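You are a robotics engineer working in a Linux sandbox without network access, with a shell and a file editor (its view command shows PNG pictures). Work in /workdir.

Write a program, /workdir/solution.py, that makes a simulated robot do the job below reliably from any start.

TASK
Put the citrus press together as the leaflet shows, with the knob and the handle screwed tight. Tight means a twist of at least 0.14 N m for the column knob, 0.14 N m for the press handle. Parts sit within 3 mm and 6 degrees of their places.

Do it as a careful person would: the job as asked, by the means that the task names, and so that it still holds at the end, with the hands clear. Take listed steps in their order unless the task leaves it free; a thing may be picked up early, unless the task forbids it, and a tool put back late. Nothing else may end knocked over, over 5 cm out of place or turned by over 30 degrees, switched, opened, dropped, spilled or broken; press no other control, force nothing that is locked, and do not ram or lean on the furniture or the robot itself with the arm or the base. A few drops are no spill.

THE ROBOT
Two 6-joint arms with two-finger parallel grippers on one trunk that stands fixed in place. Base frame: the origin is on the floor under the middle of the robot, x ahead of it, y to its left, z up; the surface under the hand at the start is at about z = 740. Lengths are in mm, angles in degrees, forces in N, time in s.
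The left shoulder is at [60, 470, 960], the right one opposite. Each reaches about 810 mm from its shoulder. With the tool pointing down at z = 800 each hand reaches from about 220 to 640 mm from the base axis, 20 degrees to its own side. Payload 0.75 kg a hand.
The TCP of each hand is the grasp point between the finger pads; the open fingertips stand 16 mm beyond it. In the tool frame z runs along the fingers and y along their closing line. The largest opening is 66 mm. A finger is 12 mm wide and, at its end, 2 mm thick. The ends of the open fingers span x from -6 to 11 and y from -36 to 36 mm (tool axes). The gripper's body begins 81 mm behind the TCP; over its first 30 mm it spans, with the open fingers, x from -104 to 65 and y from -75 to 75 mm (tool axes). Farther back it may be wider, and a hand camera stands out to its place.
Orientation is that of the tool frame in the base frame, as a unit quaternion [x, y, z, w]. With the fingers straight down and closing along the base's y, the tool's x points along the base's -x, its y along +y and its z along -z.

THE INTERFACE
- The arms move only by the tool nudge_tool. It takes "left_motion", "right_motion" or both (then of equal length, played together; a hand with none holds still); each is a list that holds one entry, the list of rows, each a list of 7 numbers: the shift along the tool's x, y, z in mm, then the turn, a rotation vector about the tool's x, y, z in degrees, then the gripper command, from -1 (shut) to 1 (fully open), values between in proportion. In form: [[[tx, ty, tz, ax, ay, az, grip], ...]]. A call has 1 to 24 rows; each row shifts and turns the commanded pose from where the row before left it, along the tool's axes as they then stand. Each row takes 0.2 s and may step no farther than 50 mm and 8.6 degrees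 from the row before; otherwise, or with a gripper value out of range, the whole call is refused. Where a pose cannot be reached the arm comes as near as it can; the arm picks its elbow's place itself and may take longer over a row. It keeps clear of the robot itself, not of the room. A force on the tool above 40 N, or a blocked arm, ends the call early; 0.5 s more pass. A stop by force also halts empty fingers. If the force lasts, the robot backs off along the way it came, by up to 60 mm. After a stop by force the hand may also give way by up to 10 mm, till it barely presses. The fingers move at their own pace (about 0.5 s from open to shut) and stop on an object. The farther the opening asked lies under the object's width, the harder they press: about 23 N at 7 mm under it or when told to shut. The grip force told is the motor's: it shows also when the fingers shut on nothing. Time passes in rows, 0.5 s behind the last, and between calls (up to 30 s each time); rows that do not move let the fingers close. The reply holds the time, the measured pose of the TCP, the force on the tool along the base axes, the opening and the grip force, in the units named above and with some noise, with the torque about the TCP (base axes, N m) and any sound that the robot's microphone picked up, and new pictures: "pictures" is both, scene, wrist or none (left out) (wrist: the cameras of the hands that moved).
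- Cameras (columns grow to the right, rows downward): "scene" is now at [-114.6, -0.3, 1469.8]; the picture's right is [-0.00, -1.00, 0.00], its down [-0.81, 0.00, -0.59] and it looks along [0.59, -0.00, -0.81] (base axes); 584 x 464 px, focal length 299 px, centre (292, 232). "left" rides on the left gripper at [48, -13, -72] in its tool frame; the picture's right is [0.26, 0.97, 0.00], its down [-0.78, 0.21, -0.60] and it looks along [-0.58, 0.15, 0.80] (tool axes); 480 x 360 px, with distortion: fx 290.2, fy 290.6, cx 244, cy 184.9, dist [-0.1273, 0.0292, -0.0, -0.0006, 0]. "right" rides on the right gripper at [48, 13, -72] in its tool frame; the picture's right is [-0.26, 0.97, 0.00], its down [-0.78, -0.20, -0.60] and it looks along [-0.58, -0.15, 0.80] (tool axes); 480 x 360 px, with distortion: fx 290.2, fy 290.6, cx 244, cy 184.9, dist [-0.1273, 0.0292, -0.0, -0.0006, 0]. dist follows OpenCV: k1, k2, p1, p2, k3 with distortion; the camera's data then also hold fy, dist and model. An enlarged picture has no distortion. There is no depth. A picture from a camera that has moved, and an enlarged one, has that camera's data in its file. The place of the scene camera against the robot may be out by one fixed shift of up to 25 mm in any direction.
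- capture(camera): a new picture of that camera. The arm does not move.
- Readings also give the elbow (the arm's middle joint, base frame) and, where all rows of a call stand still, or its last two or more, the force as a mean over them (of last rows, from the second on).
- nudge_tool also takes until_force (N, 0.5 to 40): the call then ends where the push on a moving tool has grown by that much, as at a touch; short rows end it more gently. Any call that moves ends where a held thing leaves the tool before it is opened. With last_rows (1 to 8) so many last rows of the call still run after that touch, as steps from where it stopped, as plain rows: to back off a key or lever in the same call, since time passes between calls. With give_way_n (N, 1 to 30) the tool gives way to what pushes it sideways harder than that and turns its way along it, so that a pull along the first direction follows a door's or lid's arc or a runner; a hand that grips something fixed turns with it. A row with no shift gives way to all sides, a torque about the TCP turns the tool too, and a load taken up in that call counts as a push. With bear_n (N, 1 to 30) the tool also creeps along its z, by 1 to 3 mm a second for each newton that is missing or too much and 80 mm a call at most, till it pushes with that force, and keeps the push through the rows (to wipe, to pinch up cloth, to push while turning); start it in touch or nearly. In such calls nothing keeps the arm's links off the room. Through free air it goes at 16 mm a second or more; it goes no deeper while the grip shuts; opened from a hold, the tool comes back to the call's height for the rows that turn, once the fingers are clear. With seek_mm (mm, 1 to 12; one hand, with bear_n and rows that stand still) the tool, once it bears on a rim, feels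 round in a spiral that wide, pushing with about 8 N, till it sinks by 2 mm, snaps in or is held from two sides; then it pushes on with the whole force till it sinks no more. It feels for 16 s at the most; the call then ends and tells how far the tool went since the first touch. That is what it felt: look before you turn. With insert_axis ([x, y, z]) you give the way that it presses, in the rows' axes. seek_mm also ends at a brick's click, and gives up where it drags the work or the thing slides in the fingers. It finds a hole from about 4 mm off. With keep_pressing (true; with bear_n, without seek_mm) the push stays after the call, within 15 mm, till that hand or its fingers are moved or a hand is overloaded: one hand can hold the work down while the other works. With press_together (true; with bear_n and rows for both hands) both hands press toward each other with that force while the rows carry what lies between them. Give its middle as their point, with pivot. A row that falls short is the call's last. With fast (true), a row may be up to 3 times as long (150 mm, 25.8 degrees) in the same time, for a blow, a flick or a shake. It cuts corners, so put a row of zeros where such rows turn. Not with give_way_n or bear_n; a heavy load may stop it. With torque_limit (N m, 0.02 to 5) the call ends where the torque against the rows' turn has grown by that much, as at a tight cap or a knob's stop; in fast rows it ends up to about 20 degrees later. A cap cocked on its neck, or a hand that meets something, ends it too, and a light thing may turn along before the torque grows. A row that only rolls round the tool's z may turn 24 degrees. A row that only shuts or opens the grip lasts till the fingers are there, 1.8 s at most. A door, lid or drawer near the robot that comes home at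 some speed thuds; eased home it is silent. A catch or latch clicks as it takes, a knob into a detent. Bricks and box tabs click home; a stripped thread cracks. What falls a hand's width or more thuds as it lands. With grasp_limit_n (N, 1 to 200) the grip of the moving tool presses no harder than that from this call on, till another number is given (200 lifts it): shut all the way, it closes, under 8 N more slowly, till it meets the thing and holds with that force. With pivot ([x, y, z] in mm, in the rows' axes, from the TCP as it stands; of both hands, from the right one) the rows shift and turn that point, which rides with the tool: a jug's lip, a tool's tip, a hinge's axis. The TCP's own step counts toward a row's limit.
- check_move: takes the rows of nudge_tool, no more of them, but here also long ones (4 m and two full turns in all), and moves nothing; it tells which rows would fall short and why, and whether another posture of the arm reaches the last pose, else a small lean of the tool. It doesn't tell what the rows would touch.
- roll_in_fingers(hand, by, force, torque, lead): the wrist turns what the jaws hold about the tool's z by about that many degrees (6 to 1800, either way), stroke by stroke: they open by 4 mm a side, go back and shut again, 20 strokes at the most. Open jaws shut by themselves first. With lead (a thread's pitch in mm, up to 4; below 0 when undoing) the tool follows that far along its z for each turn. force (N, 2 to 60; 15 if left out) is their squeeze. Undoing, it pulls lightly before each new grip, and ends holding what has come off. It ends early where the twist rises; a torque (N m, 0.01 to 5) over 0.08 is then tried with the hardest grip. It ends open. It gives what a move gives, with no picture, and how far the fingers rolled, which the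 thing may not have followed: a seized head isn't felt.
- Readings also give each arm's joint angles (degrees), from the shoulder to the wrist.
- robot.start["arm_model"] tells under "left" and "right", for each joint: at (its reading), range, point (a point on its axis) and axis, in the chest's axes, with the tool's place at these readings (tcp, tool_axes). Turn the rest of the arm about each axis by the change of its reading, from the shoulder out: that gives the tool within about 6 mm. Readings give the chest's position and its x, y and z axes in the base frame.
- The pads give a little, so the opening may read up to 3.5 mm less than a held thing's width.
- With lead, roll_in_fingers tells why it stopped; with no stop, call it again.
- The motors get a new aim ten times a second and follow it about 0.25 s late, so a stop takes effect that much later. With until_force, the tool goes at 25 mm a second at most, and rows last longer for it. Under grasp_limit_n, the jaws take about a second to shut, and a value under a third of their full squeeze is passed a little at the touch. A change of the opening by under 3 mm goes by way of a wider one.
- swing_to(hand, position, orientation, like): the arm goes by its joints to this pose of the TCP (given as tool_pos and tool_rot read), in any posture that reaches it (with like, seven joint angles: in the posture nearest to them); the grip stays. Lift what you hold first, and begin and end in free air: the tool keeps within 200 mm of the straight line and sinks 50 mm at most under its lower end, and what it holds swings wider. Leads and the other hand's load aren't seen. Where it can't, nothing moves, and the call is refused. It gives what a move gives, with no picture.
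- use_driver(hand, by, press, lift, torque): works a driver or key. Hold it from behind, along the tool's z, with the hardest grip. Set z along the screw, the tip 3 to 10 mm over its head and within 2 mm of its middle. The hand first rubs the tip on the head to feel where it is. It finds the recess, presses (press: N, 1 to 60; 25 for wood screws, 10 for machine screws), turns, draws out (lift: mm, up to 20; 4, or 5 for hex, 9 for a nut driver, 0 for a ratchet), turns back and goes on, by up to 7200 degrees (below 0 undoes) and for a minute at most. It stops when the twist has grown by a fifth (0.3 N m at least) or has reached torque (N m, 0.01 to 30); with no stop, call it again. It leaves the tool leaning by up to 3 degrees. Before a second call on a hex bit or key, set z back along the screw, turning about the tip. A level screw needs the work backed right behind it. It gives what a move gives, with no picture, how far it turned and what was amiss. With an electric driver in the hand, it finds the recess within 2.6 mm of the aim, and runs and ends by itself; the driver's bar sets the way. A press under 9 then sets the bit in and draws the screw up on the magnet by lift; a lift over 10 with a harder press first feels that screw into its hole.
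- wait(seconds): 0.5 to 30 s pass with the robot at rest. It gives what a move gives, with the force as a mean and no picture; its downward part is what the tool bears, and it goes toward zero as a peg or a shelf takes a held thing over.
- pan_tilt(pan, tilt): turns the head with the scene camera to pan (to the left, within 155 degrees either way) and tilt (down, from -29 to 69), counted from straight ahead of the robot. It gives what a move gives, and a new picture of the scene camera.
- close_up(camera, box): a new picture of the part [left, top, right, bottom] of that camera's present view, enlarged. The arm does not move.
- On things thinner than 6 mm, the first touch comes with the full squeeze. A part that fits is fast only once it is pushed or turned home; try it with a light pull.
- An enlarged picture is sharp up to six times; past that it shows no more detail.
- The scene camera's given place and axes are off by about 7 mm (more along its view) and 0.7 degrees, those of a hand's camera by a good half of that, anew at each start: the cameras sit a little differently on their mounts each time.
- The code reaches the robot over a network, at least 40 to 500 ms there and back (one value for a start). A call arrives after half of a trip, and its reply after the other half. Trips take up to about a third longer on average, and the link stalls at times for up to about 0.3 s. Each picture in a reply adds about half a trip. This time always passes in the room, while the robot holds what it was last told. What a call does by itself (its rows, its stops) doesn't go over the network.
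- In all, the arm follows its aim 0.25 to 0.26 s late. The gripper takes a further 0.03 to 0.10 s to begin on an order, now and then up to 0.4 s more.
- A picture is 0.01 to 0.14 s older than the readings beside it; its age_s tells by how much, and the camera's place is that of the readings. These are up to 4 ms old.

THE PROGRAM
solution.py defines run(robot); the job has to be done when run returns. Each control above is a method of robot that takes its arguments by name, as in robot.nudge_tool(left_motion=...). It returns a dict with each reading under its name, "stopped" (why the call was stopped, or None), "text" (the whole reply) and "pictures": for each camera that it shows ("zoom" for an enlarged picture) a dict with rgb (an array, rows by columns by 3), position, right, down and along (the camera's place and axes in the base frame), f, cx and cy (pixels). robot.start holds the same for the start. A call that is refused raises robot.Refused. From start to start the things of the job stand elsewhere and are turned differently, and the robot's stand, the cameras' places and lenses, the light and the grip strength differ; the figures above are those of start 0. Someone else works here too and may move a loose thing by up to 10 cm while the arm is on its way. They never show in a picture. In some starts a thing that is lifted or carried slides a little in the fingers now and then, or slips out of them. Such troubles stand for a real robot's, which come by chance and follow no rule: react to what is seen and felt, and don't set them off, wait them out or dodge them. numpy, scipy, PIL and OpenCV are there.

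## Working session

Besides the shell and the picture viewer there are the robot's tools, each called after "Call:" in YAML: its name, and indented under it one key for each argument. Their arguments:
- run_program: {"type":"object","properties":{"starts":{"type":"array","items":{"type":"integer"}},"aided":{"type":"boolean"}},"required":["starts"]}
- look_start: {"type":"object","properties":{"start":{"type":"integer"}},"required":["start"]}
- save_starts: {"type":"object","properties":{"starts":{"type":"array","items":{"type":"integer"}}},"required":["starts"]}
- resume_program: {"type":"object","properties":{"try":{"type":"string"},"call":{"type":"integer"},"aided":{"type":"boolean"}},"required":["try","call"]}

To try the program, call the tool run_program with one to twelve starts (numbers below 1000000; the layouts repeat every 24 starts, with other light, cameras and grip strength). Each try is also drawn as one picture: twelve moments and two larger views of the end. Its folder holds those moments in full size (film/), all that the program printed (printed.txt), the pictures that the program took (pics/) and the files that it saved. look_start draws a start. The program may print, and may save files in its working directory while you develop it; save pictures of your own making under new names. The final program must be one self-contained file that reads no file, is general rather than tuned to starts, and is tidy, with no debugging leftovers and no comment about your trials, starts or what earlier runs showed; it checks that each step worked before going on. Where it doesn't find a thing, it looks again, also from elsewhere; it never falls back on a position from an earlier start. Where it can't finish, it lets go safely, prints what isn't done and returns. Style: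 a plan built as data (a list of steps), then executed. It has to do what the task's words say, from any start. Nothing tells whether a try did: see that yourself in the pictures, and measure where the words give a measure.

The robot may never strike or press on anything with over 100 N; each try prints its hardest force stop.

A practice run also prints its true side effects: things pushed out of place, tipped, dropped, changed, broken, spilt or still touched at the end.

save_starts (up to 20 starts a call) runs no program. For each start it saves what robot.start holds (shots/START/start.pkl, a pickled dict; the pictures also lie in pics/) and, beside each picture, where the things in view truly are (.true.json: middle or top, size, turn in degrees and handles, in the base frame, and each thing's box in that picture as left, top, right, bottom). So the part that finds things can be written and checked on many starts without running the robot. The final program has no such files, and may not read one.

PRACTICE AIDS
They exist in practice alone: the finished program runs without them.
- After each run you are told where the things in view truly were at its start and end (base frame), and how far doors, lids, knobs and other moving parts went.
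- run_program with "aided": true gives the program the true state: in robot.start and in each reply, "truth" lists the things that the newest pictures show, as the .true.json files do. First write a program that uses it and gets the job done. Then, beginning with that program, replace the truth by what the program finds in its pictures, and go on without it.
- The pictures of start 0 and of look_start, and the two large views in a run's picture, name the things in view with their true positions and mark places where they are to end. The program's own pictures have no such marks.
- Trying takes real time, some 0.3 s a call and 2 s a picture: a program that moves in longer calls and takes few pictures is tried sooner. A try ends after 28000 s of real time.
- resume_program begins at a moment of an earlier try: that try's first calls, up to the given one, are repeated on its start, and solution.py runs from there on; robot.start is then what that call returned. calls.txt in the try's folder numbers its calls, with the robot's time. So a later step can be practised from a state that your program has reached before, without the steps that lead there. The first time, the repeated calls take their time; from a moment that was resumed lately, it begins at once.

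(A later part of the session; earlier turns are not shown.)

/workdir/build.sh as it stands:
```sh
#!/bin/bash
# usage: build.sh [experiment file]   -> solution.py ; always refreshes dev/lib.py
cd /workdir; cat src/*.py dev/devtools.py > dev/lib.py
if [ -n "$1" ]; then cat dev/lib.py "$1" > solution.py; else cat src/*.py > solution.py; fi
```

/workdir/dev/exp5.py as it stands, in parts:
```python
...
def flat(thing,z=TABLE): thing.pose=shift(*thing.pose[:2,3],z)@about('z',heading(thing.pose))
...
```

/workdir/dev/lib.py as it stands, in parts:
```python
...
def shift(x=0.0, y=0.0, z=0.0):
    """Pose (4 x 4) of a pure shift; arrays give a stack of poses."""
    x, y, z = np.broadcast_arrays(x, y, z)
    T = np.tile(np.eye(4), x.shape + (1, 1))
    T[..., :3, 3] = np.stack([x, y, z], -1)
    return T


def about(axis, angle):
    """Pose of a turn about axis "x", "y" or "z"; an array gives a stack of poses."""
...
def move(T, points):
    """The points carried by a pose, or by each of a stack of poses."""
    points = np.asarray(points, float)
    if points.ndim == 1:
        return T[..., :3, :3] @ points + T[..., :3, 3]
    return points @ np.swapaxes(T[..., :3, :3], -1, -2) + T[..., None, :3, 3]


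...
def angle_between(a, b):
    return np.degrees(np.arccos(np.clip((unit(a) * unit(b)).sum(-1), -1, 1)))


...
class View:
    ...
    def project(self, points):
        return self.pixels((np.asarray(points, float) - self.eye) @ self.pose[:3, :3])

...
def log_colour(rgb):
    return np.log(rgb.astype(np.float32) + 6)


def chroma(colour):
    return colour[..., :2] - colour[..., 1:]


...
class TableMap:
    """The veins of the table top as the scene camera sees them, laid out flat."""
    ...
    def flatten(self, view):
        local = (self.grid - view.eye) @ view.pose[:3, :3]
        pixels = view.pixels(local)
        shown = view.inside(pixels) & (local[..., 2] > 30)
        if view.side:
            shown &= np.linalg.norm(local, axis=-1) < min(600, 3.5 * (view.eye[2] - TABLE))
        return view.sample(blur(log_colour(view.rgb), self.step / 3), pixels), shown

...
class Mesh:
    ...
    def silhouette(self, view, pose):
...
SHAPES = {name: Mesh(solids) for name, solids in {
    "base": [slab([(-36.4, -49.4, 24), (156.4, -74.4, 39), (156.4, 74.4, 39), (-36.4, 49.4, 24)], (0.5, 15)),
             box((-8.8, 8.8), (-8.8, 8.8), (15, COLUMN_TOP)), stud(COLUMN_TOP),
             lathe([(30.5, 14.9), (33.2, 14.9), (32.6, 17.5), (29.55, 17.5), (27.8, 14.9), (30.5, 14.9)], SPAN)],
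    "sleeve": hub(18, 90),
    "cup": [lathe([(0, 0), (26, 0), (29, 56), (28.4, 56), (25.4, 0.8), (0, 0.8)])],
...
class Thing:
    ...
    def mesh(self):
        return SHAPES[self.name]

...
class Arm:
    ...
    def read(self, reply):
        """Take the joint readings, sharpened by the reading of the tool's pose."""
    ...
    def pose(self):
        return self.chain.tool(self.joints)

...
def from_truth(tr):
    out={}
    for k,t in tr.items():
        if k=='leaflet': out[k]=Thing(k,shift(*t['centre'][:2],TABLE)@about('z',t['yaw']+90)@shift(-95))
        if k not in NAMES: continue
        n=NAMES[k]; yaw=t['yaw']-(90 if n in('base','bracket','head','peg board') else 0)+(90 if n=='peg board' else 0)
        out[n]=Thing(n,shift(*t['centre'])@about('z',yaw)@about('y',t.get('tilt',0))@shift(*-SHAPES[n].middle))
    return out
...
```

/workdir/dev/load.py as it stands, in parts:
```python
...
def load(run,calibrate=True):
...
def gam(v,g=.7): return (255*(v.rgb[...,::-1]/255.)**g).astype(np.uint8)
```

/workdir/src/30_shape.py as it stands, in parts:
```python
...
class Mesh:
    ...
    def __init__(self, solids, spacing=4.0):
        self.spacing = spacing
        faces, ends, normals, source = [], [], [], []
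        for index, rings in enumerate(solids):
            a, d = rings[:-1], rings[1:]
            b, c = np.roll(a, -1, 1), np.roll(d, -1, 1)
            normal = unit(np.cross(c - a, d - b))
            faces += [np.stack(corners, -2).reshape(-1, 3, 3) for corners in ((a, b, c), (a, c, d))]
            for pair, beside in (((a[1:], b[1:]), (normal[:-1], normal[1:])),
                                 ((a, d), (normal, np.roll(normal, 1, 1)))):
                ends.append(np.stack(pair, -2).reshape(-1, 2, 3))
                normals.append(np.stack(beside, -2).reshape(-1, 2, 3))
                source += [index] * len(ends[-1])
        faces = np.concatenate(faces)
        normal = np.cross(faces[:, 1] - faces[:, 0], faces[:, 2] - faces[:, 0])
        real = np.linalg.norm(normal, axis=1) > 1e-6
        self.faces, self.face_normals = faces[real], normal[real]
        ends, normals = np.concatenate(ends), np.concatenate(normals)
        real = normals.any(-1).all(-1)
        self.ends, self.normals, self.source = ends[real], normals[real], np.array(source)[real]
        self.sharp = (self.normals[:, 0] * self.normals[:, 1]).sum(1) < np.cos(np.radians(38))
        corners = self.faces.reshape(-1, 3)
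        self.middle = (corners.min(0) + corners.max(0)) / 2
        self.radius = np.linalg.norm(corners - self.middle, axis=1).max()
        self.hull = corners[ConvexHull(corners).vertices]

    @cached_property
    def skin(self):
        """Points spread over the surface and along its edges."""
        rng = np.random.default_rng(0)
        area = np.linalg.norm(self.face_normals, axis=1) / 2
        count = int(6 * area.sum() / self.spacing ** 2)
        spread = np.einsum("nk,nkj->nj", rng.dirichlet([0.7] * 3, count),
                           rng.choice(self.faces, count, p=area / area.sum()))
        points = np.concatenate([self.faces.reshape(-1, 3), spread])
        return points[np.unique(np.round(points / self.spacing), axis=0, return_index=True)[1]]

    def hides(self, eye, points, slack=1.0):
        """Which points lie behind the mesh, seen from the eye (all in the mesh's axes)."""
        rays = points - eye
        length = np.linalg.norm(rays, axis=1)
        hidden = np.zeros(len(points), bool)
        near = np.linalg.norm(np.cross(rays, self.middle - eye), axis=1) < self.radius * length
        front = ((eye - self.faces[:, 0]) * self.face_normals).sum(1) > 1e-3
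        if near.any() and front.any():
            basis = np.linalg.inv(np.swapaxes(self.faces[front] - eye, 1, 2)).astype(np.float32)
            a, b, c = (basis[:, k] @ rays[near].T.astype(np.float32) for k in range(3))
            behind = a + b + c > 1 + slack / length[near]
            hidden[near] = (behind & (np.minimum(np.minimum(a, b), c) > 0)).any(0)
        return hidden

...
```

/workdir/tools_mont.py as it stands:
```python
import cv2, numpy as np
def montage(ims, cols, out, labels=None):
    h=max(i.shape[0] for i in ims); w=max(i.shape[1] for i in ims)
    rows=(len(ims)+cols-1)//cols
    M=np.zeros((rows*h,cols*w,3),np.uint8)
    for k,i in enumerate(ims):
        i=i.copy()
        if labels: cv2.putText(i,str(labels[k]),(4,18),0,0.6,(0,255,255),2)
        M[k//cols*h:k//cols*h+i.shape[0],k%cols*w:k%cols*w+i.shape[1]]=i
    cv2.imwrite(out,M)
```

Call:
run_program:
  starts: [5,6,7,8,9,12,13,15,17,19,20,21]
  aided: true

```text
start 5: the program ran to its end; ended at 169 s after 97 calls; force stops 0; side effects: none; picture: runs/020_start5/film.png
truly, at the start (base frame, mm): press base middle [451.0, 120.0, 874.0], turned -90.0 degrees; juice cup middle [659.0, 193.0, 768.0], turned 166.0 degrees; spacer sleeve middle [298.0, 144.0, 785.0], turned 119.0 degrees; ring bracket middle [378.0, 360.0, 754.0], turned -131.0 degrees; juice funnel middle [334.0, -78.0, 770.0], turned 102.0 degrees; strainer cone middle [549.0, 277.0, 761.0], turned -166.0 degrees; coil spring middle [559.0, 438.0, 777.0], turned 108.0 degrees; press head middle [455.0, 535.0, 768.0], turned -81.0 degrees; column knob middle [464.0, -47.0, 754.0], turned -42.0 degrees; press handle middle [335.0, 14.0, 789.0], turned -76.0 degrees; drying ring middle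 [334.0, -78.0, 760.0], turned 102.0 degrees; peg board middle [495.0, -142.0, 751.0], turned -99.0 degrees; leaflet middle [654.0, -181.0, 873.0], turned -89.0 degrees
truly, at the end (base frame, mm): press base middle [451.0, 120.0, 874.0], turned -90.0 degrees; juice cup middle [659.0, 193.0, 768.0], turned 166.0 degrees; spacer sleeve middle [298.0, 144.0, 785.0], turned 119.0 degrees; ring bracket middle [378.0, 360.0, 754.0], turned -131.0 degrees; juice funnel middle [334.0, -78.0, 770.0], turned 102.0 degrees; strainer cone middle [549.0, 277.0, 761.0], turned -166.0 degrees; coil spring middle [559.0, 438.0, 777.0], turned 108.0 degrees; press head middle [455.0, 535.0, 768.0], turned -81.0 degrees; column knob middle [464.0, -47.0, 754.0], turned -42.0 degrees; press handle middle [335.0, 14.0, 789.0], turned -76.0 degrees; yellow bitters bottle middle [273.0, -760.0, 807.0], turned 6.0 degrees; green bitters bottle middle [363.0, -760.0, 807.0], turned -6.0 degrees; red bitters bottle middle [273.0, -845.0, 807.0], turned -20.0 degrees; purple bitters bottle middle [363.0, -845.0, 807.0], turned 20.0 degrees
{'left': 9, 'right': 9} 13

start 6: the program ran to its end; ended at 176 s after 97 calls; force stops 0; side effects: none; picture: runs/020_start6/film.png
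truly, at the start (base frame, mm): press base middle [501.0, -15.0, 874.0], turned -91.0 degrees; juice cup middle [323.0, -100.0, 768.0], turned 27.0 degrees; spacer sleeve middle [354.0, 46.0, 785.0], turned -73.0 degrees; ring bracket middle [599.0, 189.0, 754.0], turned 119.0 degrees; juice funnel middle [386.0, -217.0, 770.0], turned 78.0 degrees; strainer cone middle [546.0, -157.0, 761.0], turned 13.0 degrees; coil spring middle [532.0, 339.0, 777.0], turned -68.0 degrees; press head middle [398.0, 232.0, 768.0], turned 179.0 degrees; column knob middle [581.0, -352.0, 766.0], turned 18.0 degrees; press handle middle [490.0, -264.0, 789.0], turned 180.0 degrees; drying ring middle [386.0, -217.0, 760.0], turned 78.0 degrees
truly, at the end (base frame, mm): press base middle [501.0, -15.0, 874.0], turned -91.0 degrees; juice cup middle [323.0, -100.0, 768.0], turned 27.0 degrees; spacer sleeve middle [354.0, 46.0, 785.0], turned -73.0 degrees; ring bracket middle [599.0, 189.0, 754.0], turned 119.0 degrees; juice funnel middle [386.0, -217.0, 770.0], turned 78.0 degrees; strainer cone middle [546.0, -157.0, 761.0], turned 13.0 degrees; coil spring middle [532.0, 339.0, 777.0], turned -68.0 degrees; press head middle [398.0, 232.0, 768.0], turned 179.0 degrees; column knob middle [581.0, -352.0, 766.0], turned 18.0 degrees; press handle middle [490.0, -264.0, 789.0], turned 180.0 degrees; yellow bitters bottle middle [323.0, -860.0, 807.0], turned 6.0 degrees; blue glass cloth middle [308.0, 814.0, 755.0]
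{'left': 9, 'right': 9} 20

start 7: the program ran to its end; ended at 176 s after 97 calls; force stops 0; side effects: none; picture: runs/020_start7/film.png
truly, at the start (base frame, mm): press base middle [435.0, 66.0, 874.0], turned -93.0 degrees; juice cup middle [352.0, -84.0, 768.0], turned -161.0 degrees; spacer sleeve middle [427.0, -47.0, 785.0], turned 102.0 degrees; ring bracket middle [411.0, 270.0, 754.0], turned -7.0 degrees; juice funnel middle [350.0, -196.0, 770.0], turned 95.0 degrees; strainer cone middle [359.0, -331.0, 761.0], turned 3.0 degrees; coil spring middle [532.0, 233.0, 777.0], turned -177.0 degrees; press head middle [475.0, 482.0, 768.0], turned 169.0 degrees; column knob middle [498.0, -86.0, 754.0], turned -172.0 degrees; press handle middle [548.0, -303.0, 789.0], turned 146.0 degrees; drying ring middle [350.0, -196.0, 760.0], turned 95.0 degrees; peg board middle [513.0, -264.0, 751.0], turned -106.0 degrees; leaflet middle [685.0, -212.0, 873.0], turned -90.0 degrees
truly, at the end (base frame, mm): press base middle [435.0, 66.0, 874.0], turned -93.0 degrees; juice cup middle [352.0, -84.0, 768.0], turned -161.0 degrees; spacer sleeve middle [427.0, -47.0, 785.0], turned 102.0 degrees; ring bracket middle [411.0, 270.0, 754.0], turned -7.0 degrees; juice funnel middle [350.0, -196.0, 770.0], turned 95.0 degrees; strainer cone middle [359.0, -331.0, 761.0], turned 3.0 degrees; coil spring middle [532.0, 233.0, 777.0], turned -177.0 degrees; press head middle [475.0, 482.0, 768.0], turned 169.0 degrees; column knob middle [498.0, -86.0, 754.0], turned -172.0 degrees; press handle middle [548.0, -303.0, 789.0], turned 146.0 degrees; yellow bitters bottle middle [273.0, -810.0, 807.0], turned 6.0 degrees; green bitters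 bottle middle [363.0, -810.0, 807.0], turned -6.0 degrees; red bitters bottle middle [273.0, -895.0, 807.0], turned -20.0 degrees
{'left': 9, 'right': 9} 18

start 8: the program ran to its end; ended at 177 s after 97 calls; force stops 0; side effects: none; picture: runs/020_start8/film.png
truly, at the start (base frame, mm): press base middle [418.0, 47.0, 874.0], turned -81.0 degrees; juice cup middle [342.0, 235.0, 768.0], turned 16.0 degrees; spacer sleeve middle [685.0, 293.0, 785.0], turned 73.0 degrees; ring bracket middle [406.0, 351.0, 754.0], turned -93.0 degrees; juice funnel middle [364.0, -159.0, 770.0], turned 82.0 degrees; strainer cone middle [481.0, -101.0, 761.0], turned 92.0 degrees; coil spring middle [548.0, 197.0, 777.0], turned 117.0 degrees; press head middle [469.0, 508.0, 768.0], turned -107.0 degrees; column knob middle [542.0, -359.0, 754.0], turned -47.0 degrees; press handle middle [486.0, -242.0, 801.0], turned -133.0 degrees; drying ring middle [364.0, -159.0, 760.0], turned 82.0 degrees; peg board middle [512.0, -250.0, 751.0], turned -94.0 degrees; leaflet middle [684.0, -176.0, 873.0], turned -90.0 degrees
truly, at the end (base frame, mm): press base middle [418.0, 47.0, 874.0], turned -81.0 degrees; juice cup middle [342.0, 235.0, 768.0], turned 16.0 degrees; spacer sleeve middle [685.0, 293.0, 785.0], turned 73.0 degrees; ring bracket middle [406.0, 351.0, 754.0], turned -93.0 degrees; juice funnel middle [364.0, -159.0, 770.0], turned 82.0 degrees; strainer cone middle [481.0, -101.0, 761.0], turned 92.0 degrees; coil spring middle [548.0, 197.0, 777.0], turned 117.0 degrees; press head middle [469.0, 508.0, 768.0], turned -107.0 degrees; column knob middle [542.0, -359.0, 754.0], turned -47.0 degrees; press handle middle [486.0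, -242.0, 801.0], turned -133.0 degrees; yellow bitters bottle middle [273.0, -810.0, 807.0], turned 6.0 degrees; green bitters bottle middle [363.0, -810.0, 807.0], turned -6.0 degrees
{'left': 9, 'right': 9} 15

start 9: the program ran to its end; ended at 205 s after 97 calls; force stops 0; side effects: none; picture: runs/020_start9/film.png
truly, at the start (base frame, mm): press base middle [450.0, 120.0, 874.0], turned -90.0 degrees; juice cup middle [298.0, 41.0, 768.0], turned -65.0 degrees; spacer sleeve middle [564.0, 240.0, 785.0], turned 105.0 degrees; ring bracket middle [379.0, 298.0, 754.0], turned 116.0 degrees; juice funnel middle [388.0, -159.0, 770.0], turned 77.0 degrees; strainer cone middle [466.0, -31.0, 761.0], turned 78.0 degrees; coil spring middle [599.0, 308.0, 777.0], turned -36.0 degrees; press head middle [431.0, 479.0, 768.0], turned -63.0 degrees; column knob middle [528.0, -316.0, 754.0], turned 129.0 degrees; press handle middle [546.0, -164.0, 789.0], turned -170.0 degrees; drying ring middle [388.0, -159.0, 760.0], turned 77.0 degrees; peg board middle [498.0, -175.0, 751.0], turned -89.0 degrees; leaflet middle [681.0, -148.0, 873.0], turned -89.0 degrees
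truly, at the end (base frame, mm): press base middle [450.0, 120.0, 874.0], turned -90.0 degrees; juice cup middle [298.0, 41.0, 768.0], turned -65.0 degrees; spacer sleeve middle [564.0, 240.0, 785.0], turned 105.0 degrees; ring bracket middle [379.0, 298.0, 754.0], turned 116.0 degrees; juice funnel middle [388.0, -159.0, 770.0], turned 77.0 degrees; strainer cone middle [466.0, -31.0, 761.0], turned 78.0 degrees; coil spring middle [599.0, 308.0, 777.0], turned -36.0 degrees; press head middle [431.0, 479.0, 768.0], turned -63.0 degrees; column knob middle [528.0, -316.0, 754.0], turned 129.0 degrees; press handle middle [546.0, -164.0, 789.0], turned -170.0 degrees; yellow bitters bottle middle [273.0, -760.0, 807.0], turned 7.0 degrees; green bitters bottle middle [363.0, -760.0, 807.0], turned -6.0 degrees; red bitters bottle middle [273.0, -845.0, 807.0], turned -19.0 degrees; purple bitters bottle middle [363.0, -845.0, 807.0], turned 20.0 degrees
{'left': 9, 'right': 9} 13

start 12: the program ran to its end; ended at 168 s after 97 calls; force stops 0; side effects: none; picture: runs/020_start12/film.png
truly, at the start (base frame, mm): press base middle [440.0, 68.0, 874.0], turned -92.0 degrees; juice cup middle [321.0, -67.0, 768.0], turned -67.0 degrees; spacer sleeve middle [525.0, 322.0, 785.0], turned 72.0 degrees; ring bracket middle [415.0, 317.0, 754.0], turned -3.0 degrees; juice funnel middle [352.0, -310.0, 766.0], turned -2.0 degrees; strainer cone middle [493.0, -82.0, 761.0], turned 96.0 degrees; coil spring middle [562.0, 235.0, 777.0], turned -70.0 degrees; press head middle [542.0, 509.0, 768.0], turned -131.0 degrees; column knob middle [476.0, -341.0, 754.0], turned -165.0 degrees; press handle middle [402.0, -97.0, 789.0], turned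 33.0 degrees; drying ring middle [353.0, -180.0, 760.0], turned 90.0 degrees; peg board middle [498.0, -245.0, 751.0], turned -90.0 degrees; leaflet middle [657.0, -102.0, 873.0], turned -90.0 degrees
truly, at the end (base frame, mm): press base middle [440.0, 68.0, 874.0], turned -92.0 degrees; juice cup middle [321.0, -67.0, 768.0], turned -67.0 degrees; spacer sleeve middle [525.0, 322.0, 785.0], turned 72.0 degrees; ring bracket middle [415.0, 317.0, 754.0], turned -3.0 degrees; juice funnel middle [352.0, -310.0, 766.0], turned -2.0 degrees; strainer cone middle [493.0, -82.0, 761.0], turned 96.0 degrees; coil spring middle [562.0, 235.0, 777.0], turned -70.0 degrees; press head middle [542.0, 509.0, 768.0], turned -131.0 degrees; column knob middle [476.0, -341.0, 754.0], turned -165.0 degrees; press handle middle [402.0, -97.0, 789.0], turned 33.0 degrees; yellow bitters bottle middle [273.0, -810.0, 807.0], turned 6.0 degrees; green bitters bottle middle [363.0, -810.0, 807.0], turned -6.0 degrees; red bitters bottle middle [273.0, -895.0, 807.0], turned -20.0 degrees
{'left': 9, 'right': 9} 17

start 13: the program ran to its end; ended at 173 s after 97 calls; force stops 0; side effects: none; picture: runs/020_start13/film.png
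truly, at the start (base frame, mm): press base middle [431.0, 16.0, 874.0], turned -90.0 degrees; juice cup middle [458.0, 150.0, 768.0], turned 27.0 degrees; spacer sleeve middle [296.0, -104.0, 785.0], turned -179.0 degrees; ring bracket middle [593.0, 298.0, 754.0], turned 177.0 degrees; juice funnel middle [350.0, -378.0, 766.0], turned 90.0 degrees; strainer cone middle [488.0, -126.0, 761.0], turned 89.0 degrees; coil spring middle [593.0, 173.0, 777.0], turned 148.0 degrees; press head middle [395.0, 342.0, 768.0], turned 6.0 degrees; column knob middle [554.0, -214.0, 755.0], turned -87.0 degrees; press handle middle [472.0, -392.0, 789.0], turned 62.0 degrees; drying ring middle [353.0, -230.0, 760.0], turned 90.0 degrees; peg board middle [505.0, -272.0, 751.0], turned -86.0 degrees; leaflet middle [677.0, -240.0, 873.0], turned -90.0 degrees
truly, at the end (base frame, mm): press base middle [431.0, 16.0, 874.0], turned -90.0 degrees; juice cup middle [458.0, 150.0, 768.0], turned 27.0 degrees; spacer sleeve middle [296.0, -104.0, 785.0], turned -179.0 degrees; ring bracket middle [593.0, 298.0, 754.0], turned 177.0 degrees; juice funnel middle [350.0, -378.0, 766.0], turned 90.0 degrees; strainer cone middle [488.0, -126.0, 761.0], turned 89.0 degrees; coil spring middle [593.0, 173.0, 777.0], turned 148.0 degrees; press head middle [395.0, 342.0, 768.0], turned 6.0 degrees; column knob middle [554.0, -214.0, 755.0], turned -87.0 degrees; press handle middle [472.0, -392.0, 789.0], turned 62.0 degrees; yellow bitters bottle middle [273.0, -860.0, 807.0], turned 6.0 degrees; blue glass cloth middle [258.0, 814.0, 755.0]; green bitters bottle middle [363.0, -860.0, 807.0], turned -6.0 degrees
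{'left': 9, 'right': 9} 13

start 15: the program ran to its end; ended at 178 s after 97 calls; force stops 0; side effects: none; picture: runs/020_start15/film.png
truly, at the start (base frame, mm): press base middle [461.0, 78.0, 874.0], turned -90.0 degrees; juice cup middle [327.0, -68.0, 768.0], turned 101.0 degrees; spacer sleeve middle [491.0, 204.0, 785.0], turned 92.0 degrees; ring bracket middle [584.0, 283.0, 754.0], turned -174.0 degrees; juice funnel middle [370.0, -184.0, 770.0], turned 99.0 degrees; strainer cone middle [476.0, -60.0, 761.0], turned 91.0 degrees; coil spring middle [299.0, 91.0, 777.0], turned -74.0 degrees; press head middle [393.0, 499.0, 768.0], turned -170.0 degrees; column knob middle [405.0, -287.0, 754.0], turned -73.0 degrees; press handle middle [496.0, -227.0, 801.0], turned 176.0 degrees; drying ring middle [370.0, -184.0, 760.0], turned 99.0 degrees; peg board middle [485.0, -272.0, 751.0], turned -88.0 degrees; blue glass cloth middle [258.0, 864.0, 755.0]; red napkin middle [477.0, 869.0, 758.0]; leaflet middle [663.0, -244.0, 873.0], turned -85.0 degrees
truly, at the end (base frame, mm): press base middle [461.0, 78.0, 874.0], turned -90.0 degrees; juice cup middle [327.0, -68.0, 768.0], turned 101.0 degrees; spacer sleeve middle [491.0, 204.0, 785.0], turned 92.0 degrees; ring bracket middle [584.0, 283.0, 754.0], turned -174.0 degrees; juice funnel middle [370.0, -184.0, 770.0], turned 99.0 degrees; strainer cone middle [476.0, -60.0, 761.0], turned 91.0 degrees; coil spring middle [299.0, 91.0, 777.0], turned -74.0 degrees; press head middle [393.0, 499.0, 768.0], turned -170.0 degrees; column knob middle [405.0, -287.0, 754.0], turned -73.0 degrees; press handle middle [496.0, -227.0, 801.0], turned 176.0 degrees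; yellow bitters bottle middle [273.0, -810.0, 807.0], turned 6.0 degrees; green bitters bottle middle [363.0, -810.0, 807.0], turned -6.0 degrees
{'left': 9, 'right': 9} 24

start 17: the program ran to its end; ended at 172 s after 97 calls; force stops 0; side effects: none; picture: runs/020_start17/film.png
truly, at the start (base frame, mm): press base middle [562.0, 15.0, 874.0], turned -94.0 degrees; juice cup middle [558.0, 138.0, 768.0], turned -92.0 degrees; spacer sleeve middle [490.0, 230.0, 785.0], turned -177.0 degrees; ring bracket middle [669.0, 223.0, 754.0], turned 175.0 degrees; juice funnel middle [425.0, -131.0, 764.0], turned 35.0 degrees; strainer cone middle [561.0, -155.0, 761.0], turned 178.0 degrees; coil spring middle [402.0, 104.0, 777.0], turned -112.0 degrees; press head middle [429.0, 424.0, 768.0], turned 122.0 degrees; column knob middle [552.0, -373.0, 754.0], turned 17.0 degrees; press handle middle [604.0, -393.0, 789.0], turned -20.0 degrees; drying ring middle [453.0, -230.0, 760.0], turned 90.0 degrees; peg board middle [598.0, -295.0, 751.0], turned -90.0 degrees
truly, at the end (base frame, mm): press base middle [562.0, 15.0, 874.0], turned -94.0 degrees; juice cup middle [558.0, 138.0, 768.0], turned -92.0 degrees; spacer sleeve middle [490.0, 230.0, 785.0], turned -177.0 degrees; ring bracket middle [669.0, 223.0, 754.0], turned 175.0 degrees; juice funnel middle [425.0, -131.0, 764.0], turned 35.0 degrees; strainer cone middle [561.0, -155.0, 761.0], turned 178.0 degrees; coil spring middle [402.0, 104.0, 777.0], turned -112.0 degrees; press head middle [429.0, 424.0, 768.0], turned 122.0 degrees; column knob middle [552.0, -373.0, 754.0], turned 17.0 degrees; press handle middle [604.0, -393.0, 789.0], turned -20.0 degrees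; blue glass cloth middle [357.0, 814.0, 755.0]; yellow bitters bottle middle [373.0, -860.0, 807.0], turned 7.0 degrees
{'left': 9, 'right': 9} 20

start 19: the program ran to its end; ended at 201 s after 97 calls; force stops 0; side effects: none; picture: runs/020_start19/film.png
truly, at the start (base frame, mm): press base middle [405.0, 48.0, 874.0], turned -78.0 degrees; juice cup middle [311.0, -107.0, 768.0], turned 169.0 degrees; spacer sleeve middle [559.0, 212.0, 785.0], turned -28.0 degrees; ring bracket middle [328.0, 277.0, 754.0], turned -85.0 degrees; juice funnel middle [315.0, -212.0, 770.0], turned 82.0 degrees; strainer cone middle [443.0, -141.0, 761.0], turned 99.0 degrees; coil spring middle [458.0, 255.0, 777.0], turned 176.0 degrees; press head middle [425.0, 465.0, 768.0], turned 91.0 degrees; column knob middle [452.0, -385.0, 754.0], turned -18.0 degrees; press handle middle [353.0, -358.0, 789.0], turned -120.0 degrees; drying ring middle [315.0, -212.0, 760.0], turned 82.0 degrees; peg board middle [448.0, -295.0, 751.0], turned -90.0 degrees; leaflet middle [627.0, -240.0, 873.0], turned -90.0 degrees
truly, at the end (base frame, mm): press base middle [405.0, 48.0, 874.0], turned -78.0 degrees; juice cup middle [311.0, -107.0, 768.0], turned 169.0 degrees; spacer sleeve middle [559.0, 212.0, 785.0], turned -28.0 degrees; ring bracket middle [328.0, 277.0, 754.0], turned -85.0 degrees; juice funnel middle [315.0, -212.0, 770.0], turned 82.0 degrees; strainer cone middle [443.0, -141.0, 761.0], turned 99.0 degrees; coil spring middle [458.0, 255.0, 777.0], turned 176.0 degrees; press head middle [425.0, 465.0, 768.0], turned 91.0 degrees; column knob middle [452.0, -385.0, 754.0], turned -18.0 degrees; press handle middle [353.0, -358.0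, 789.0], turned -120.0 degrees; yellow bitters bottle middle [223.0, -860.0, 807.0], turned 6.0 degrees; green bitters bottle middle [313.0, -860.0, 807.0], turned -6.0 degrees; blue glass cloth middle [208.0, 814.0, 755.0]
{'left': 9, 'right': 9} 10

start 20: the program ran to its end; ended at 197 s after 97 calls; force stops 0; side effects: none; picture: runs/020_start20/film.png
truly, at the start (base frame, mm): press base middle [411.0, 34.0, 874.0], turned -95.0 degrees; juice cup middle [343.0, -335.0, 768.0], turned -74.0 degrees; spacer sleeve middle [577.0, 142.0, 785.0], turned 47.0 degrees; ring bracket middle [615.0, 368.0, 754.0], turned -163.0 degrees; juice funnel middle [356.0, -129.0, 766.0], turned -111.0 degrees; strainer cone middle [510.0, -148.0, 761.0], turned 92.0 degrees; coil spring middle [460.0, 224.0, 777.0], turned -154.0 degrees; press head middle [378.0, 461.0, 768.0], turned 162.0 degrees; column knob middle [470.0, -276.0, 766.0], turned 131.0 degrees; press handle middle [495.0, -392.0, 789.0], turned -41.0 degrees; drying ring middle [353.0, -230.0, 760.0], turned 90.0 degrees; peg board middle [502.0, -292.0, 751.0], turned -93.0 degrees; leaflet middle [676.0, -257.0, 873.0], turned -90.0 degrees
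truly, at the end (base frame, mm): press base middle [411.0, 34.0, 874.0], turned -95.0 degrees; juice cup middle [343.0, -335.0, 768.0], turned -74.0 degrees; spacer sleeve middle [577.0, 142.0, 785.0], turned 47.0 degrees; ring bracket middle [615.0, 368.0, 754.0], turned -163.0 degrees; juice funnel middle [356.0, -129.0, 766.0], turned -111.0 degrees; strainer cone middle [510.0, -148.0, 761.0], turned 92.0 degrees; coil spring middle [460.0, 224.0, 777.0], turned -154.0 degrees; press head middle [378.0, 461.0, 768.0], turned 162.0 degrees; column knob middle [470.0, -276.0, 766.0], turned 131.0 degrees; press handle middle [495.0, -392.0, 789.0], turned -41.0 degrees; blue glass cloth middle [258.0, 814.0, 755.0]; yellow bitters bottle middle [273.0, -860.0, 807.0], turned 6.0 degrees; green bitters bottle middle [363.0, -860.0, 807.0], turned -6.0 degrees
{'left': 9, 'right': 9} 15

start 21: the program ran to its end; ended at 174 s after 97 calls; force stops 0; side effects: none; picture: runs/020_start21/film.png
truly, at the start (base frame, mm): press base middle [463.0, 70.0, 874.0], turned -89.0 degrees; juice cup middle [298.0, -20.0, 768.0], turned 176.0 degrees; spacer sleeve middle [403.0, -83.0, 785.0], turned -129.0 degrees; ring bracket middle [464.0, 236.0, 754.0], turned 74.0 degrees; juice funnel middle [378.0, -297.0, 766.0], turned 132.0 degrees; strainer cone middle [511.0, -73.0, 761.0], turned 120.0 degrees; coil spring middle [292.0, 66.0, 777.0], turned 20.0 degrees; press head middle [473.0, 428.0, 768.0], turned 9.0 degrees; column knob middle [531.0, -282.0, 766.0], turned 55.0 degrees; press handle middle [544.0, -360.0, 789.0], turned 25.0 degrees; drying ring middle [353.0, -180.0, 760.0], turned 90.0 degrees; peg board middle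 [510.0, -225.0, 751.0], turned -92.0 degrees; leaflet middle [677.0, -190.0, 873.0], turned -90.0 degrees
truly, at the end (base frame, mm): press base middle [463.0, 70.0, 874.0], turned -89.0 degrees; juice cup middle [298.0, -20.0, 768.0], turned 176.0 degrees; spacer sleeve middle [403.0, -83.0, 785.0], turned -129.0 degrees; ring bracket middle [464.0, 236.0, 754.0], turned 74.0 degrees; juice funnel middle [378.0, -297.0, 766.0], turned 132.0 degrees; strainer cone middle [511.0, -73.0, 761.0], turned 120.0 degrees; coil spring middle [292.0, 66.0, 777.0], turned 20.0 degrees; press head middle [473.0, 428.0, 768.0], turned 9.0 degrees; column knob middle [531.0, -282.0, 766.0], turned 55.0 degrees; press handle middle [544.0, -360.0, 789.0], turned 25.0 degrees; yellow bitters bottle middle [273.0, -810.0, 807.0], turned 6.0 degrees; green bitters bottle middle [363.0, -810.0, 807.0], turned -6.0 degrees; red bitters bottle middle [273.0, -895.0, 807.0], turned -20.0 degrees
{'left': 9, 'right': 9} 22
```

```bash
cd /workdir/dev; cat > ds.py <<'E'
from load import *
RUNS={int(r.split('start')[1])%24:os.path.basename(r) for r in sorted(glob.glob('/workdir/runs/005_*')+glob.glob('/workdir/runs/020_*')+glob.glob('/workdir/runs/007_*'))}
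def data(n):
    cal,scene,looks,tr=load(RUNS[n]); return cal,scene[:3],looks[:18 if RUNS[n]>'008' else 12],tr
E
cat > t24.py <<'E'
from ds import *
ims=[]; S={}
for n in sorted(RUNS):
    cal,scene,looks,tr=data(n); th=from_truth(tr); tm=TableMap(scene,3)
    v=scene[1]; flat,shown=tm.flatten(v); top=np.median(flat[shown&(tm.bare>0)],0)
    line=f'{n:2d} table {np.exp(top).round(0)}'
    for name in ('base','sleeve','handle','drying ring','cup'):
        t=th[name]
        v=max(scene,key=lambda v:-abs(v.project(t.pose[:3,3])[0]-292)); flat,shown=tm.flatten(v); top=np.median(flat[shown&(tm.bare>0)],0)
        m=t.mesh.silhouette(v,t.pose)
        for o in th.values():
            if o is not t and o.name!='leaflet': m&=~o.mesh.silhouette(v,o.pose)
        m=cv2.erode(m.astype(np.uint8),np.ones((5,5)))>0; c=log_colour(v.rgb)[m]-top
        if len(c): line+=f' | {name[:4]} {np.median(c.mean(1)):.2f} {np.median(chroma(c),0)}'; S.setdefault(name,[]).append(np.c_[c.mean(1),chroma(c)][::3])
    print(line)
    ims.append(np.hstack([gam(v,.85) for v in scene]))
for k,v in S.items(): print(k,np.percentile(np.concatenate(v),[5,25,50,75,95],axis=0).T.round(2).tolist())
pickle.dump(ims,open('../tmp/ims.pkl','wb'))
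E
time python3 t24.py
```

```text
 0 table [195. 173. 143.] | base -0.80 [-0.69  0.13] | slee -1.42 [-0.   -0.01] | hand -1.11 [0.49 0.34] | dryi -0.66 [0.23 0.31] | cup -0.79 [-0.05 -0.1 ]
 1 table [211. 187. 153.] | base -0.76 [-0.68  0.14] | slee -1.41 [-0.   -0.01] | hand -1.21 [0.43 0.18] | dryi -0.76 [0.23 0.3 ] | cup -0.49 [-0.03 -0.09]
005_start26 {'left': 6, 'right': 6} 9.3 s
 2 table [203. 190. 168.] | base -0.75 [-0.69  0.13] | slee -1.14 [ 0.01 -0.01] | hand -1.12 [0.46 0.27] | dryi -0.69 [0.24 0.32] | cup -0.45 [-0.05 -0.1 ]
005_start27 {'left': 6, 'right': 5} 8.6 s
 3 table [180. 167. 139.] | base -0.78 [-0.71  0.15] | slee -1.20 [0.02 0.01] | hand -1.29 [0.47 0.25] | dryi -0.56 [0.23 0.31] | cup -0.71 [-0.05 -0.09]
005_start28 {'left': 5, 'right': 6} 8.3 s
 4 table [203. 190. 167.] | base -0.80 [-0.69  0.13] | slee -1.30 [ 0.   -0.01] | hand -1.09 [0.4  0.16] | dryi -0.83 [0.22 0.3 ] | cup -0.58 [-0.04 -0.09]
 5 table [194. 176. 151.] | base -0.78 [-0.7   0.14] | slee -1.13 [0.02 0.01] | hand -0.77 [0.35 0.17] | dryi -0.82 [0.22 0.29] | cup -0.42 [0.01 0.01]
 6 table [204. 193. 172.] | base -0.77 [-0.69  0.13] | slee -1.21 [0.01 0.01] | hand -1.28 [0.35 0.15] | dryi -0.78 [0.21 0.31] | cup -0.77 [-0.06 -0.09]
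 7 table [175. 153. 128.] | base -0.78 [-0.67  0.13] | slee -1.35 [ 0.   -0.01] | hand -1.31 [0.49 0.28] | dryi -0.73 [0.22 0.29] | cup -0.68 [-0.04 -0.09]
 8 table [210. 186. 154.] | base -0.78 [-0.68  0.14] | slee -1.39 [-0.   -0.03] | hand -0.67 [0.34 0.13] | dryi -0.59 [0.23 0.31] | cup -0.68 [-0.04 -0.09]
 9 table [260. 239. 211.] | base -0.74 [-0.65  0.14] | slee -1.38 [ 0.04 -0.  ] | hand -1.25 [0.45 0.23] | dryi -0.69 [0.24 0.31] | cup -0.48 [-0.01 -0.1 ]
10 table [234. 236. 219.] | base -0.78 [-0.71  0.14] | slee -1.13 [0.02 0.01] | hand -0.27 [0.02 0.02] | dryi -0.71 [0.24 0.31] | cup -0.79 [ 0.   -0.05]
005_start35 {'left': 6, 'right': 6} 8.8 s
11 table [176. 165. 151.] | base -0.79 [-0.71  0.13] | slee -1.22 [0.01 0.  ] | hand -1.27 [0.45 0.22] | dryi -0.56 [0.22 0.3 ] | cup -0.76 [-0.05 -0.1 ]
12 table [197. 185. 161.] | base -0.79 [-0.66  0.13] | slee -1.37 [-0.01 -0.01] | hand -1.22 [0.42 0.26] | dryi -0.69 [0.22 0.31] | cup -0.61 [-0.04 -0.08]
13 table [202. 182. 149.] | base -0.75 [-0.67  0.14] | slee -1.18 [0.02 0.01] | hand -1.12 [0.42 0.21] | dryi -0.57 [0.24 0.32] | cup -0.64 [-0.03 -0.05]
005_start38 {'left': 5, 'right': 6} 8.3 s
14 table [203. 177. 137.] | base -0.77 [-0.69  0.14] | slee -1.37 [ 0. -0.] | hand -0.33 [0.21 0.02] | dryi -0.69 [0.23 0.31] | cup -0.62 [-0.04 -0.09]
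15 table [195. 172. 138.] | base -0.78 [-0.7   0.14] | slee -1.33 [0.01 0.01] | hand -1.28 [0.44 0.24] | dryi -0.75 [0.23 0.31] | cup -0.45 [-0.04 -0.09]
005_start40 {'left': 6, 'right': 5} 8.2 s
16 table [222. 201. 166.] | base -0.78 [-0.68  0.14] | slee -1.36 [ 0.02 -0.01] | hand -1.01 [0.45 0.27] | dryi -0.59 [0.23 0.32] | cup -0.82 [-0.04 -0.09]
17 table [217. 196. 165.] | base -0.81 [-0.7   0.14] | slee -1.32 [ 0.01 -0.  ] | hand -1.12 [0.49 0.34] | dryi -0.76 [0.24 0.32] | cup -0.50 [-0.02 -0.01]
005_start42 {'left': 6, 'right': 6} 8.2 s
18 table [237. 215. 181.] | base -0.71 [-0.67  0.15] | slee -1.31 [ 0. -0.] | hand -1.24 [0.38 0.16] | dryi -0.53 [0.22 0.29] | cup -0.69 [-0.04 -0.09]
19 table [174. 161. 140.] | base -0.74 [-0.67  0.13] | slee -1.40 [-0.   -0.03] | hand -1.11 [0.43 0.24] | dryi -0.78 [0.21 0.28] | cup -0.45 [-0.04 -0.09]
20 table [201. 192. 173.] | base -0.74 [-0.67  0.12] | slee -1.42 [-0.   -0.01] | hand -1.08 [0.49 0.33] | dryi -0.68 [0.23 0.3 ] | cup -0.77 [-0.02 -0.05]
21 table [215. 187. 152.] | base -0.77 [-0.69  0.15] | slee -1.27 [0.04 0.  ] | hand -1.12 [0.49 0.3 ] | dryi -0.48 [0.22 0.31] | cup -0.48 [-0.02 -0.09]
005_start47 {'left': 5, 'right': 5} 8.4 s
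23 table [222. 214. 188.] | base -0.78 [-0.7   0.14] | slee -1.33 [ 0.01 -0.02] | hand -1.25 [0.48 0.26] | dryi -0.57 [0.25 0.33] | cup -0.68 [-0.04 -0.1 ]
base [[-1.13, -0.83, -0.77, -0.7, -0.5], [-0.87, -0.76, -0.68, -0.58, -0.02], [0.01, 0.12, 0.14, 0.15, 0.17]]
sleeve [[-2.64, -1.45, -1.33, -1.13, -0.27], [-0.06, -0.01, 0.01, 0.02, 0.05], [-0.14, -0.04, -0.0, 0.02, 0.05]]
handle [[-1.4, -1.26, -1.11, -0.71, -0.02], [0.01, 0.3, 0.45, 0.49, 0.54], [-0.01, 0.11, 0.23, 0.31, 0.4]]
drying ring [[-0.98, -0.8, -0.66, -0.19, 0.0], [0.1, 0.19, 0.23, 0.26, 0.3], [0.13, 0.27, 0.31, 0.34, 0.4]]
cup [[-1.04, -0.82, -0.66, -0.29, -0.12], [-0.06, -0.05, -0.03, 0.01, 0.04], [-0.12, -0.1, -0.08, 0.02, 0.04]]
real	1m22.900s
user	1m25.642s
sys	0m5.172s
```

```bash
cd /workdir; python3 - <<'E'
s=open('src/30_shape.py').read()
s=s.replace('''    def hides(self''','''    @cached_property
    def rests(self):
        """Poses in which the shape can lie on a level, with its middle over the origin; upright first."""
        planes = ConvexHull(self.hull).equations
        downs, heights = planes[:, :3], -planes @ [*self.skin.mean(0), 1]
        lower = (downs @ downs.T > np.cos(np.radians(25))) & (heights < heights[:, None] - 0.3)
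        poses = []
        for down in sorted(downs[~lower.any(1)], key=lambda down: down[2]):
            tilt, way = np.degrees([np.arccos(-down[2]), np.arctan2(down[1], down[0])])
            pose = about("y", tilt) @ about("z", 0 if self.round or tilt < 1 else -way) @ shift(*-self.middle)
            if all(angle_between(pose[2, :3], known[2, :3]) > 25 for known in poses):
                poses.append(shift(z=-move(pose, self.hull)[:, 2].min()) @ pose)
        return poses

    def hides(self''')
s=s.replace('''        self.hull = corners[ConvexHull(corners).vertices]
''','''        self.hull = corners[ConvexHull(corners).vertices]
        self.round = np.abs(self.middle[:2]).max() < 0.5 and np.ptp(np.ptp(corners, axis=0)[:2]) < 1
''')
open('src/30_shape.py','w').write(s)
E
./build.sh; cd dev; python3 -c "
from load import *
for n,m in SHAPES.items(): print(n,m.round,len(m.faces),len(m.skin),[(p[2,:3].round(2).tolist(),round(angle_between(p[2,:3],np.array([0,0,1.])))) if not m.round else round(angle_between(p[2,:3],np.array([0,0,1.]))) for p in m.rests])
"; grep -A25 "^column knob" ../tmp/truth.txt | grep -v "tilt 0 740"; grep -A25 "^press handle" ../tmp/truth.txt | grep -v "tilt 0 740";  grep -A25 "^juice funnel" ../tmp/truth.txt | grep -v "tilt 0 744"
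```

```text
base False 624 4425 [([0.0, 0.0, 1.0], 0), ([-1.0, 0.0, 0.0], 90), ([0.99, -0.0, -0.11], 97), ([0.13, 0.98, -0.18], 100), ([0.13, -0.98, -0.18], 100), ([-0.86, 0.0, -0.52], 121), ([0.0, -0.0, -1.0], 180)]
sleeve True 176 1205 [0, 90, 180]
cup True 320 965 [0, 87, 180]
bracket False 592 1315 [([0.0, 0.0, 1.0], 0), ([0.28, 0.96, 0.0], 90), ([0.28, -0.96, 0.0], 90), ([-0.14, -0.06, -0.99], 171)]
funnel True 960 1153 [0, 38, 90, 180]
strainer True 560 758 [0, 90, 131]
spring True 3672 632 [1, 45, 90, 134, 174]
head False 688 2099 [([0.0, 0.0, 1.0], 0), ([-0.08, 0.78, -0.62], 128), ([-0.08, -0.78, -0.62], 128), ([0.09, 0.15, -0.98], 170)]
knob True 320 281 [0, 74, 180]
handle True 640 536 [0, 89, 143, 169]
drying ring True 400 1885 [0, 90, 180]
peg board False 336 1482 [([0.0, 0.0, 1.0], 0), ([-0.0, 1.0, 0.0], 90), ([1.0, 0.0, 0.0], 90), ([-1.0, 0.0, 0.0], 90), ([-0.0, -1.0, 0.0], 90), ([-0.0, 0.32, -0.95], 162), ([-0.0, -0.32, -0.95], 162)]
leaflet False 144 4185 [([0.48, -0.0, 0.87], 29), ([-0.87, 0.0, 0.48], 61), ([-0.0, 1.0, 0.0], 90), ([-0.0, -1.0, 0.0], 90), ([0.87, -0.0, -0.48], 119), ([-0.48, 0.0, -0.87], 151)]
column knob
   2 486 -286 766 yaw -160 tilt 0 752 781 
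   6 581 -352 766 yaw 18 tilt 0 752 781 
   11 555 -215 755 yaw 73 tilt 70 730 781 
   13 554 -214 755 yaw -87 tilt 70 730 781 
   16 624 -330 766 yaw -47 tilt 0 752 781 
   18 402 -166 754 yaw 16 tilt 180 740 769 
   20 470 -276 766 yaw 131 tilt 0 752 781 
   21 531 -282 766 yaw 55 tilt 0 752 781 
   22 579 -147 766 yaw 98 tilt 0 752 781 
   23 405 -348 756 yaw -156 tilt 73 729 782 
drying ring
press handle
   8 486 -242 801 yaw -133 tilt 0 752 850 
   10 359 -290 757 yaw -61 tilt 96 736 778 
   14 444 -263 752 yaw -169 tilt 89 736 769 
   15 496 -227 801 yaw 176 tilt 0 752 850 
press head
juice funnel
   0 410 -329 764 yaw -159 tilt 37 715 812 [93.0, 93.0, 52.0]
   2 341 -409 766 yaw -150 tilt 0 740 792 
   3 332 -280 764 yaw -172 tilt 37 715 812 
   11 375 -278 766 yaw -13 tilt 0 740 792 
   12 352 -310 766 yaw -2 tilt 0 740 792 
   13 350 -378 766 yaw 90 tilt 0 740 792 
   14 323 -230 766 yaw -99 tilt 0 740 792 
   16 469 -358 766 yaw 23 tilt 0 740 792 
   17 425 -131 764 yaw 35 tilt 37 715 812 
   20 356 -129 766 yaw -111 tilt 0 740 792 
   21 378 -297 766 yaw 132 tilt 0 740 792 
   23 381 -407 766 yaw -177 tilt 0 740 792 
leaflet
```

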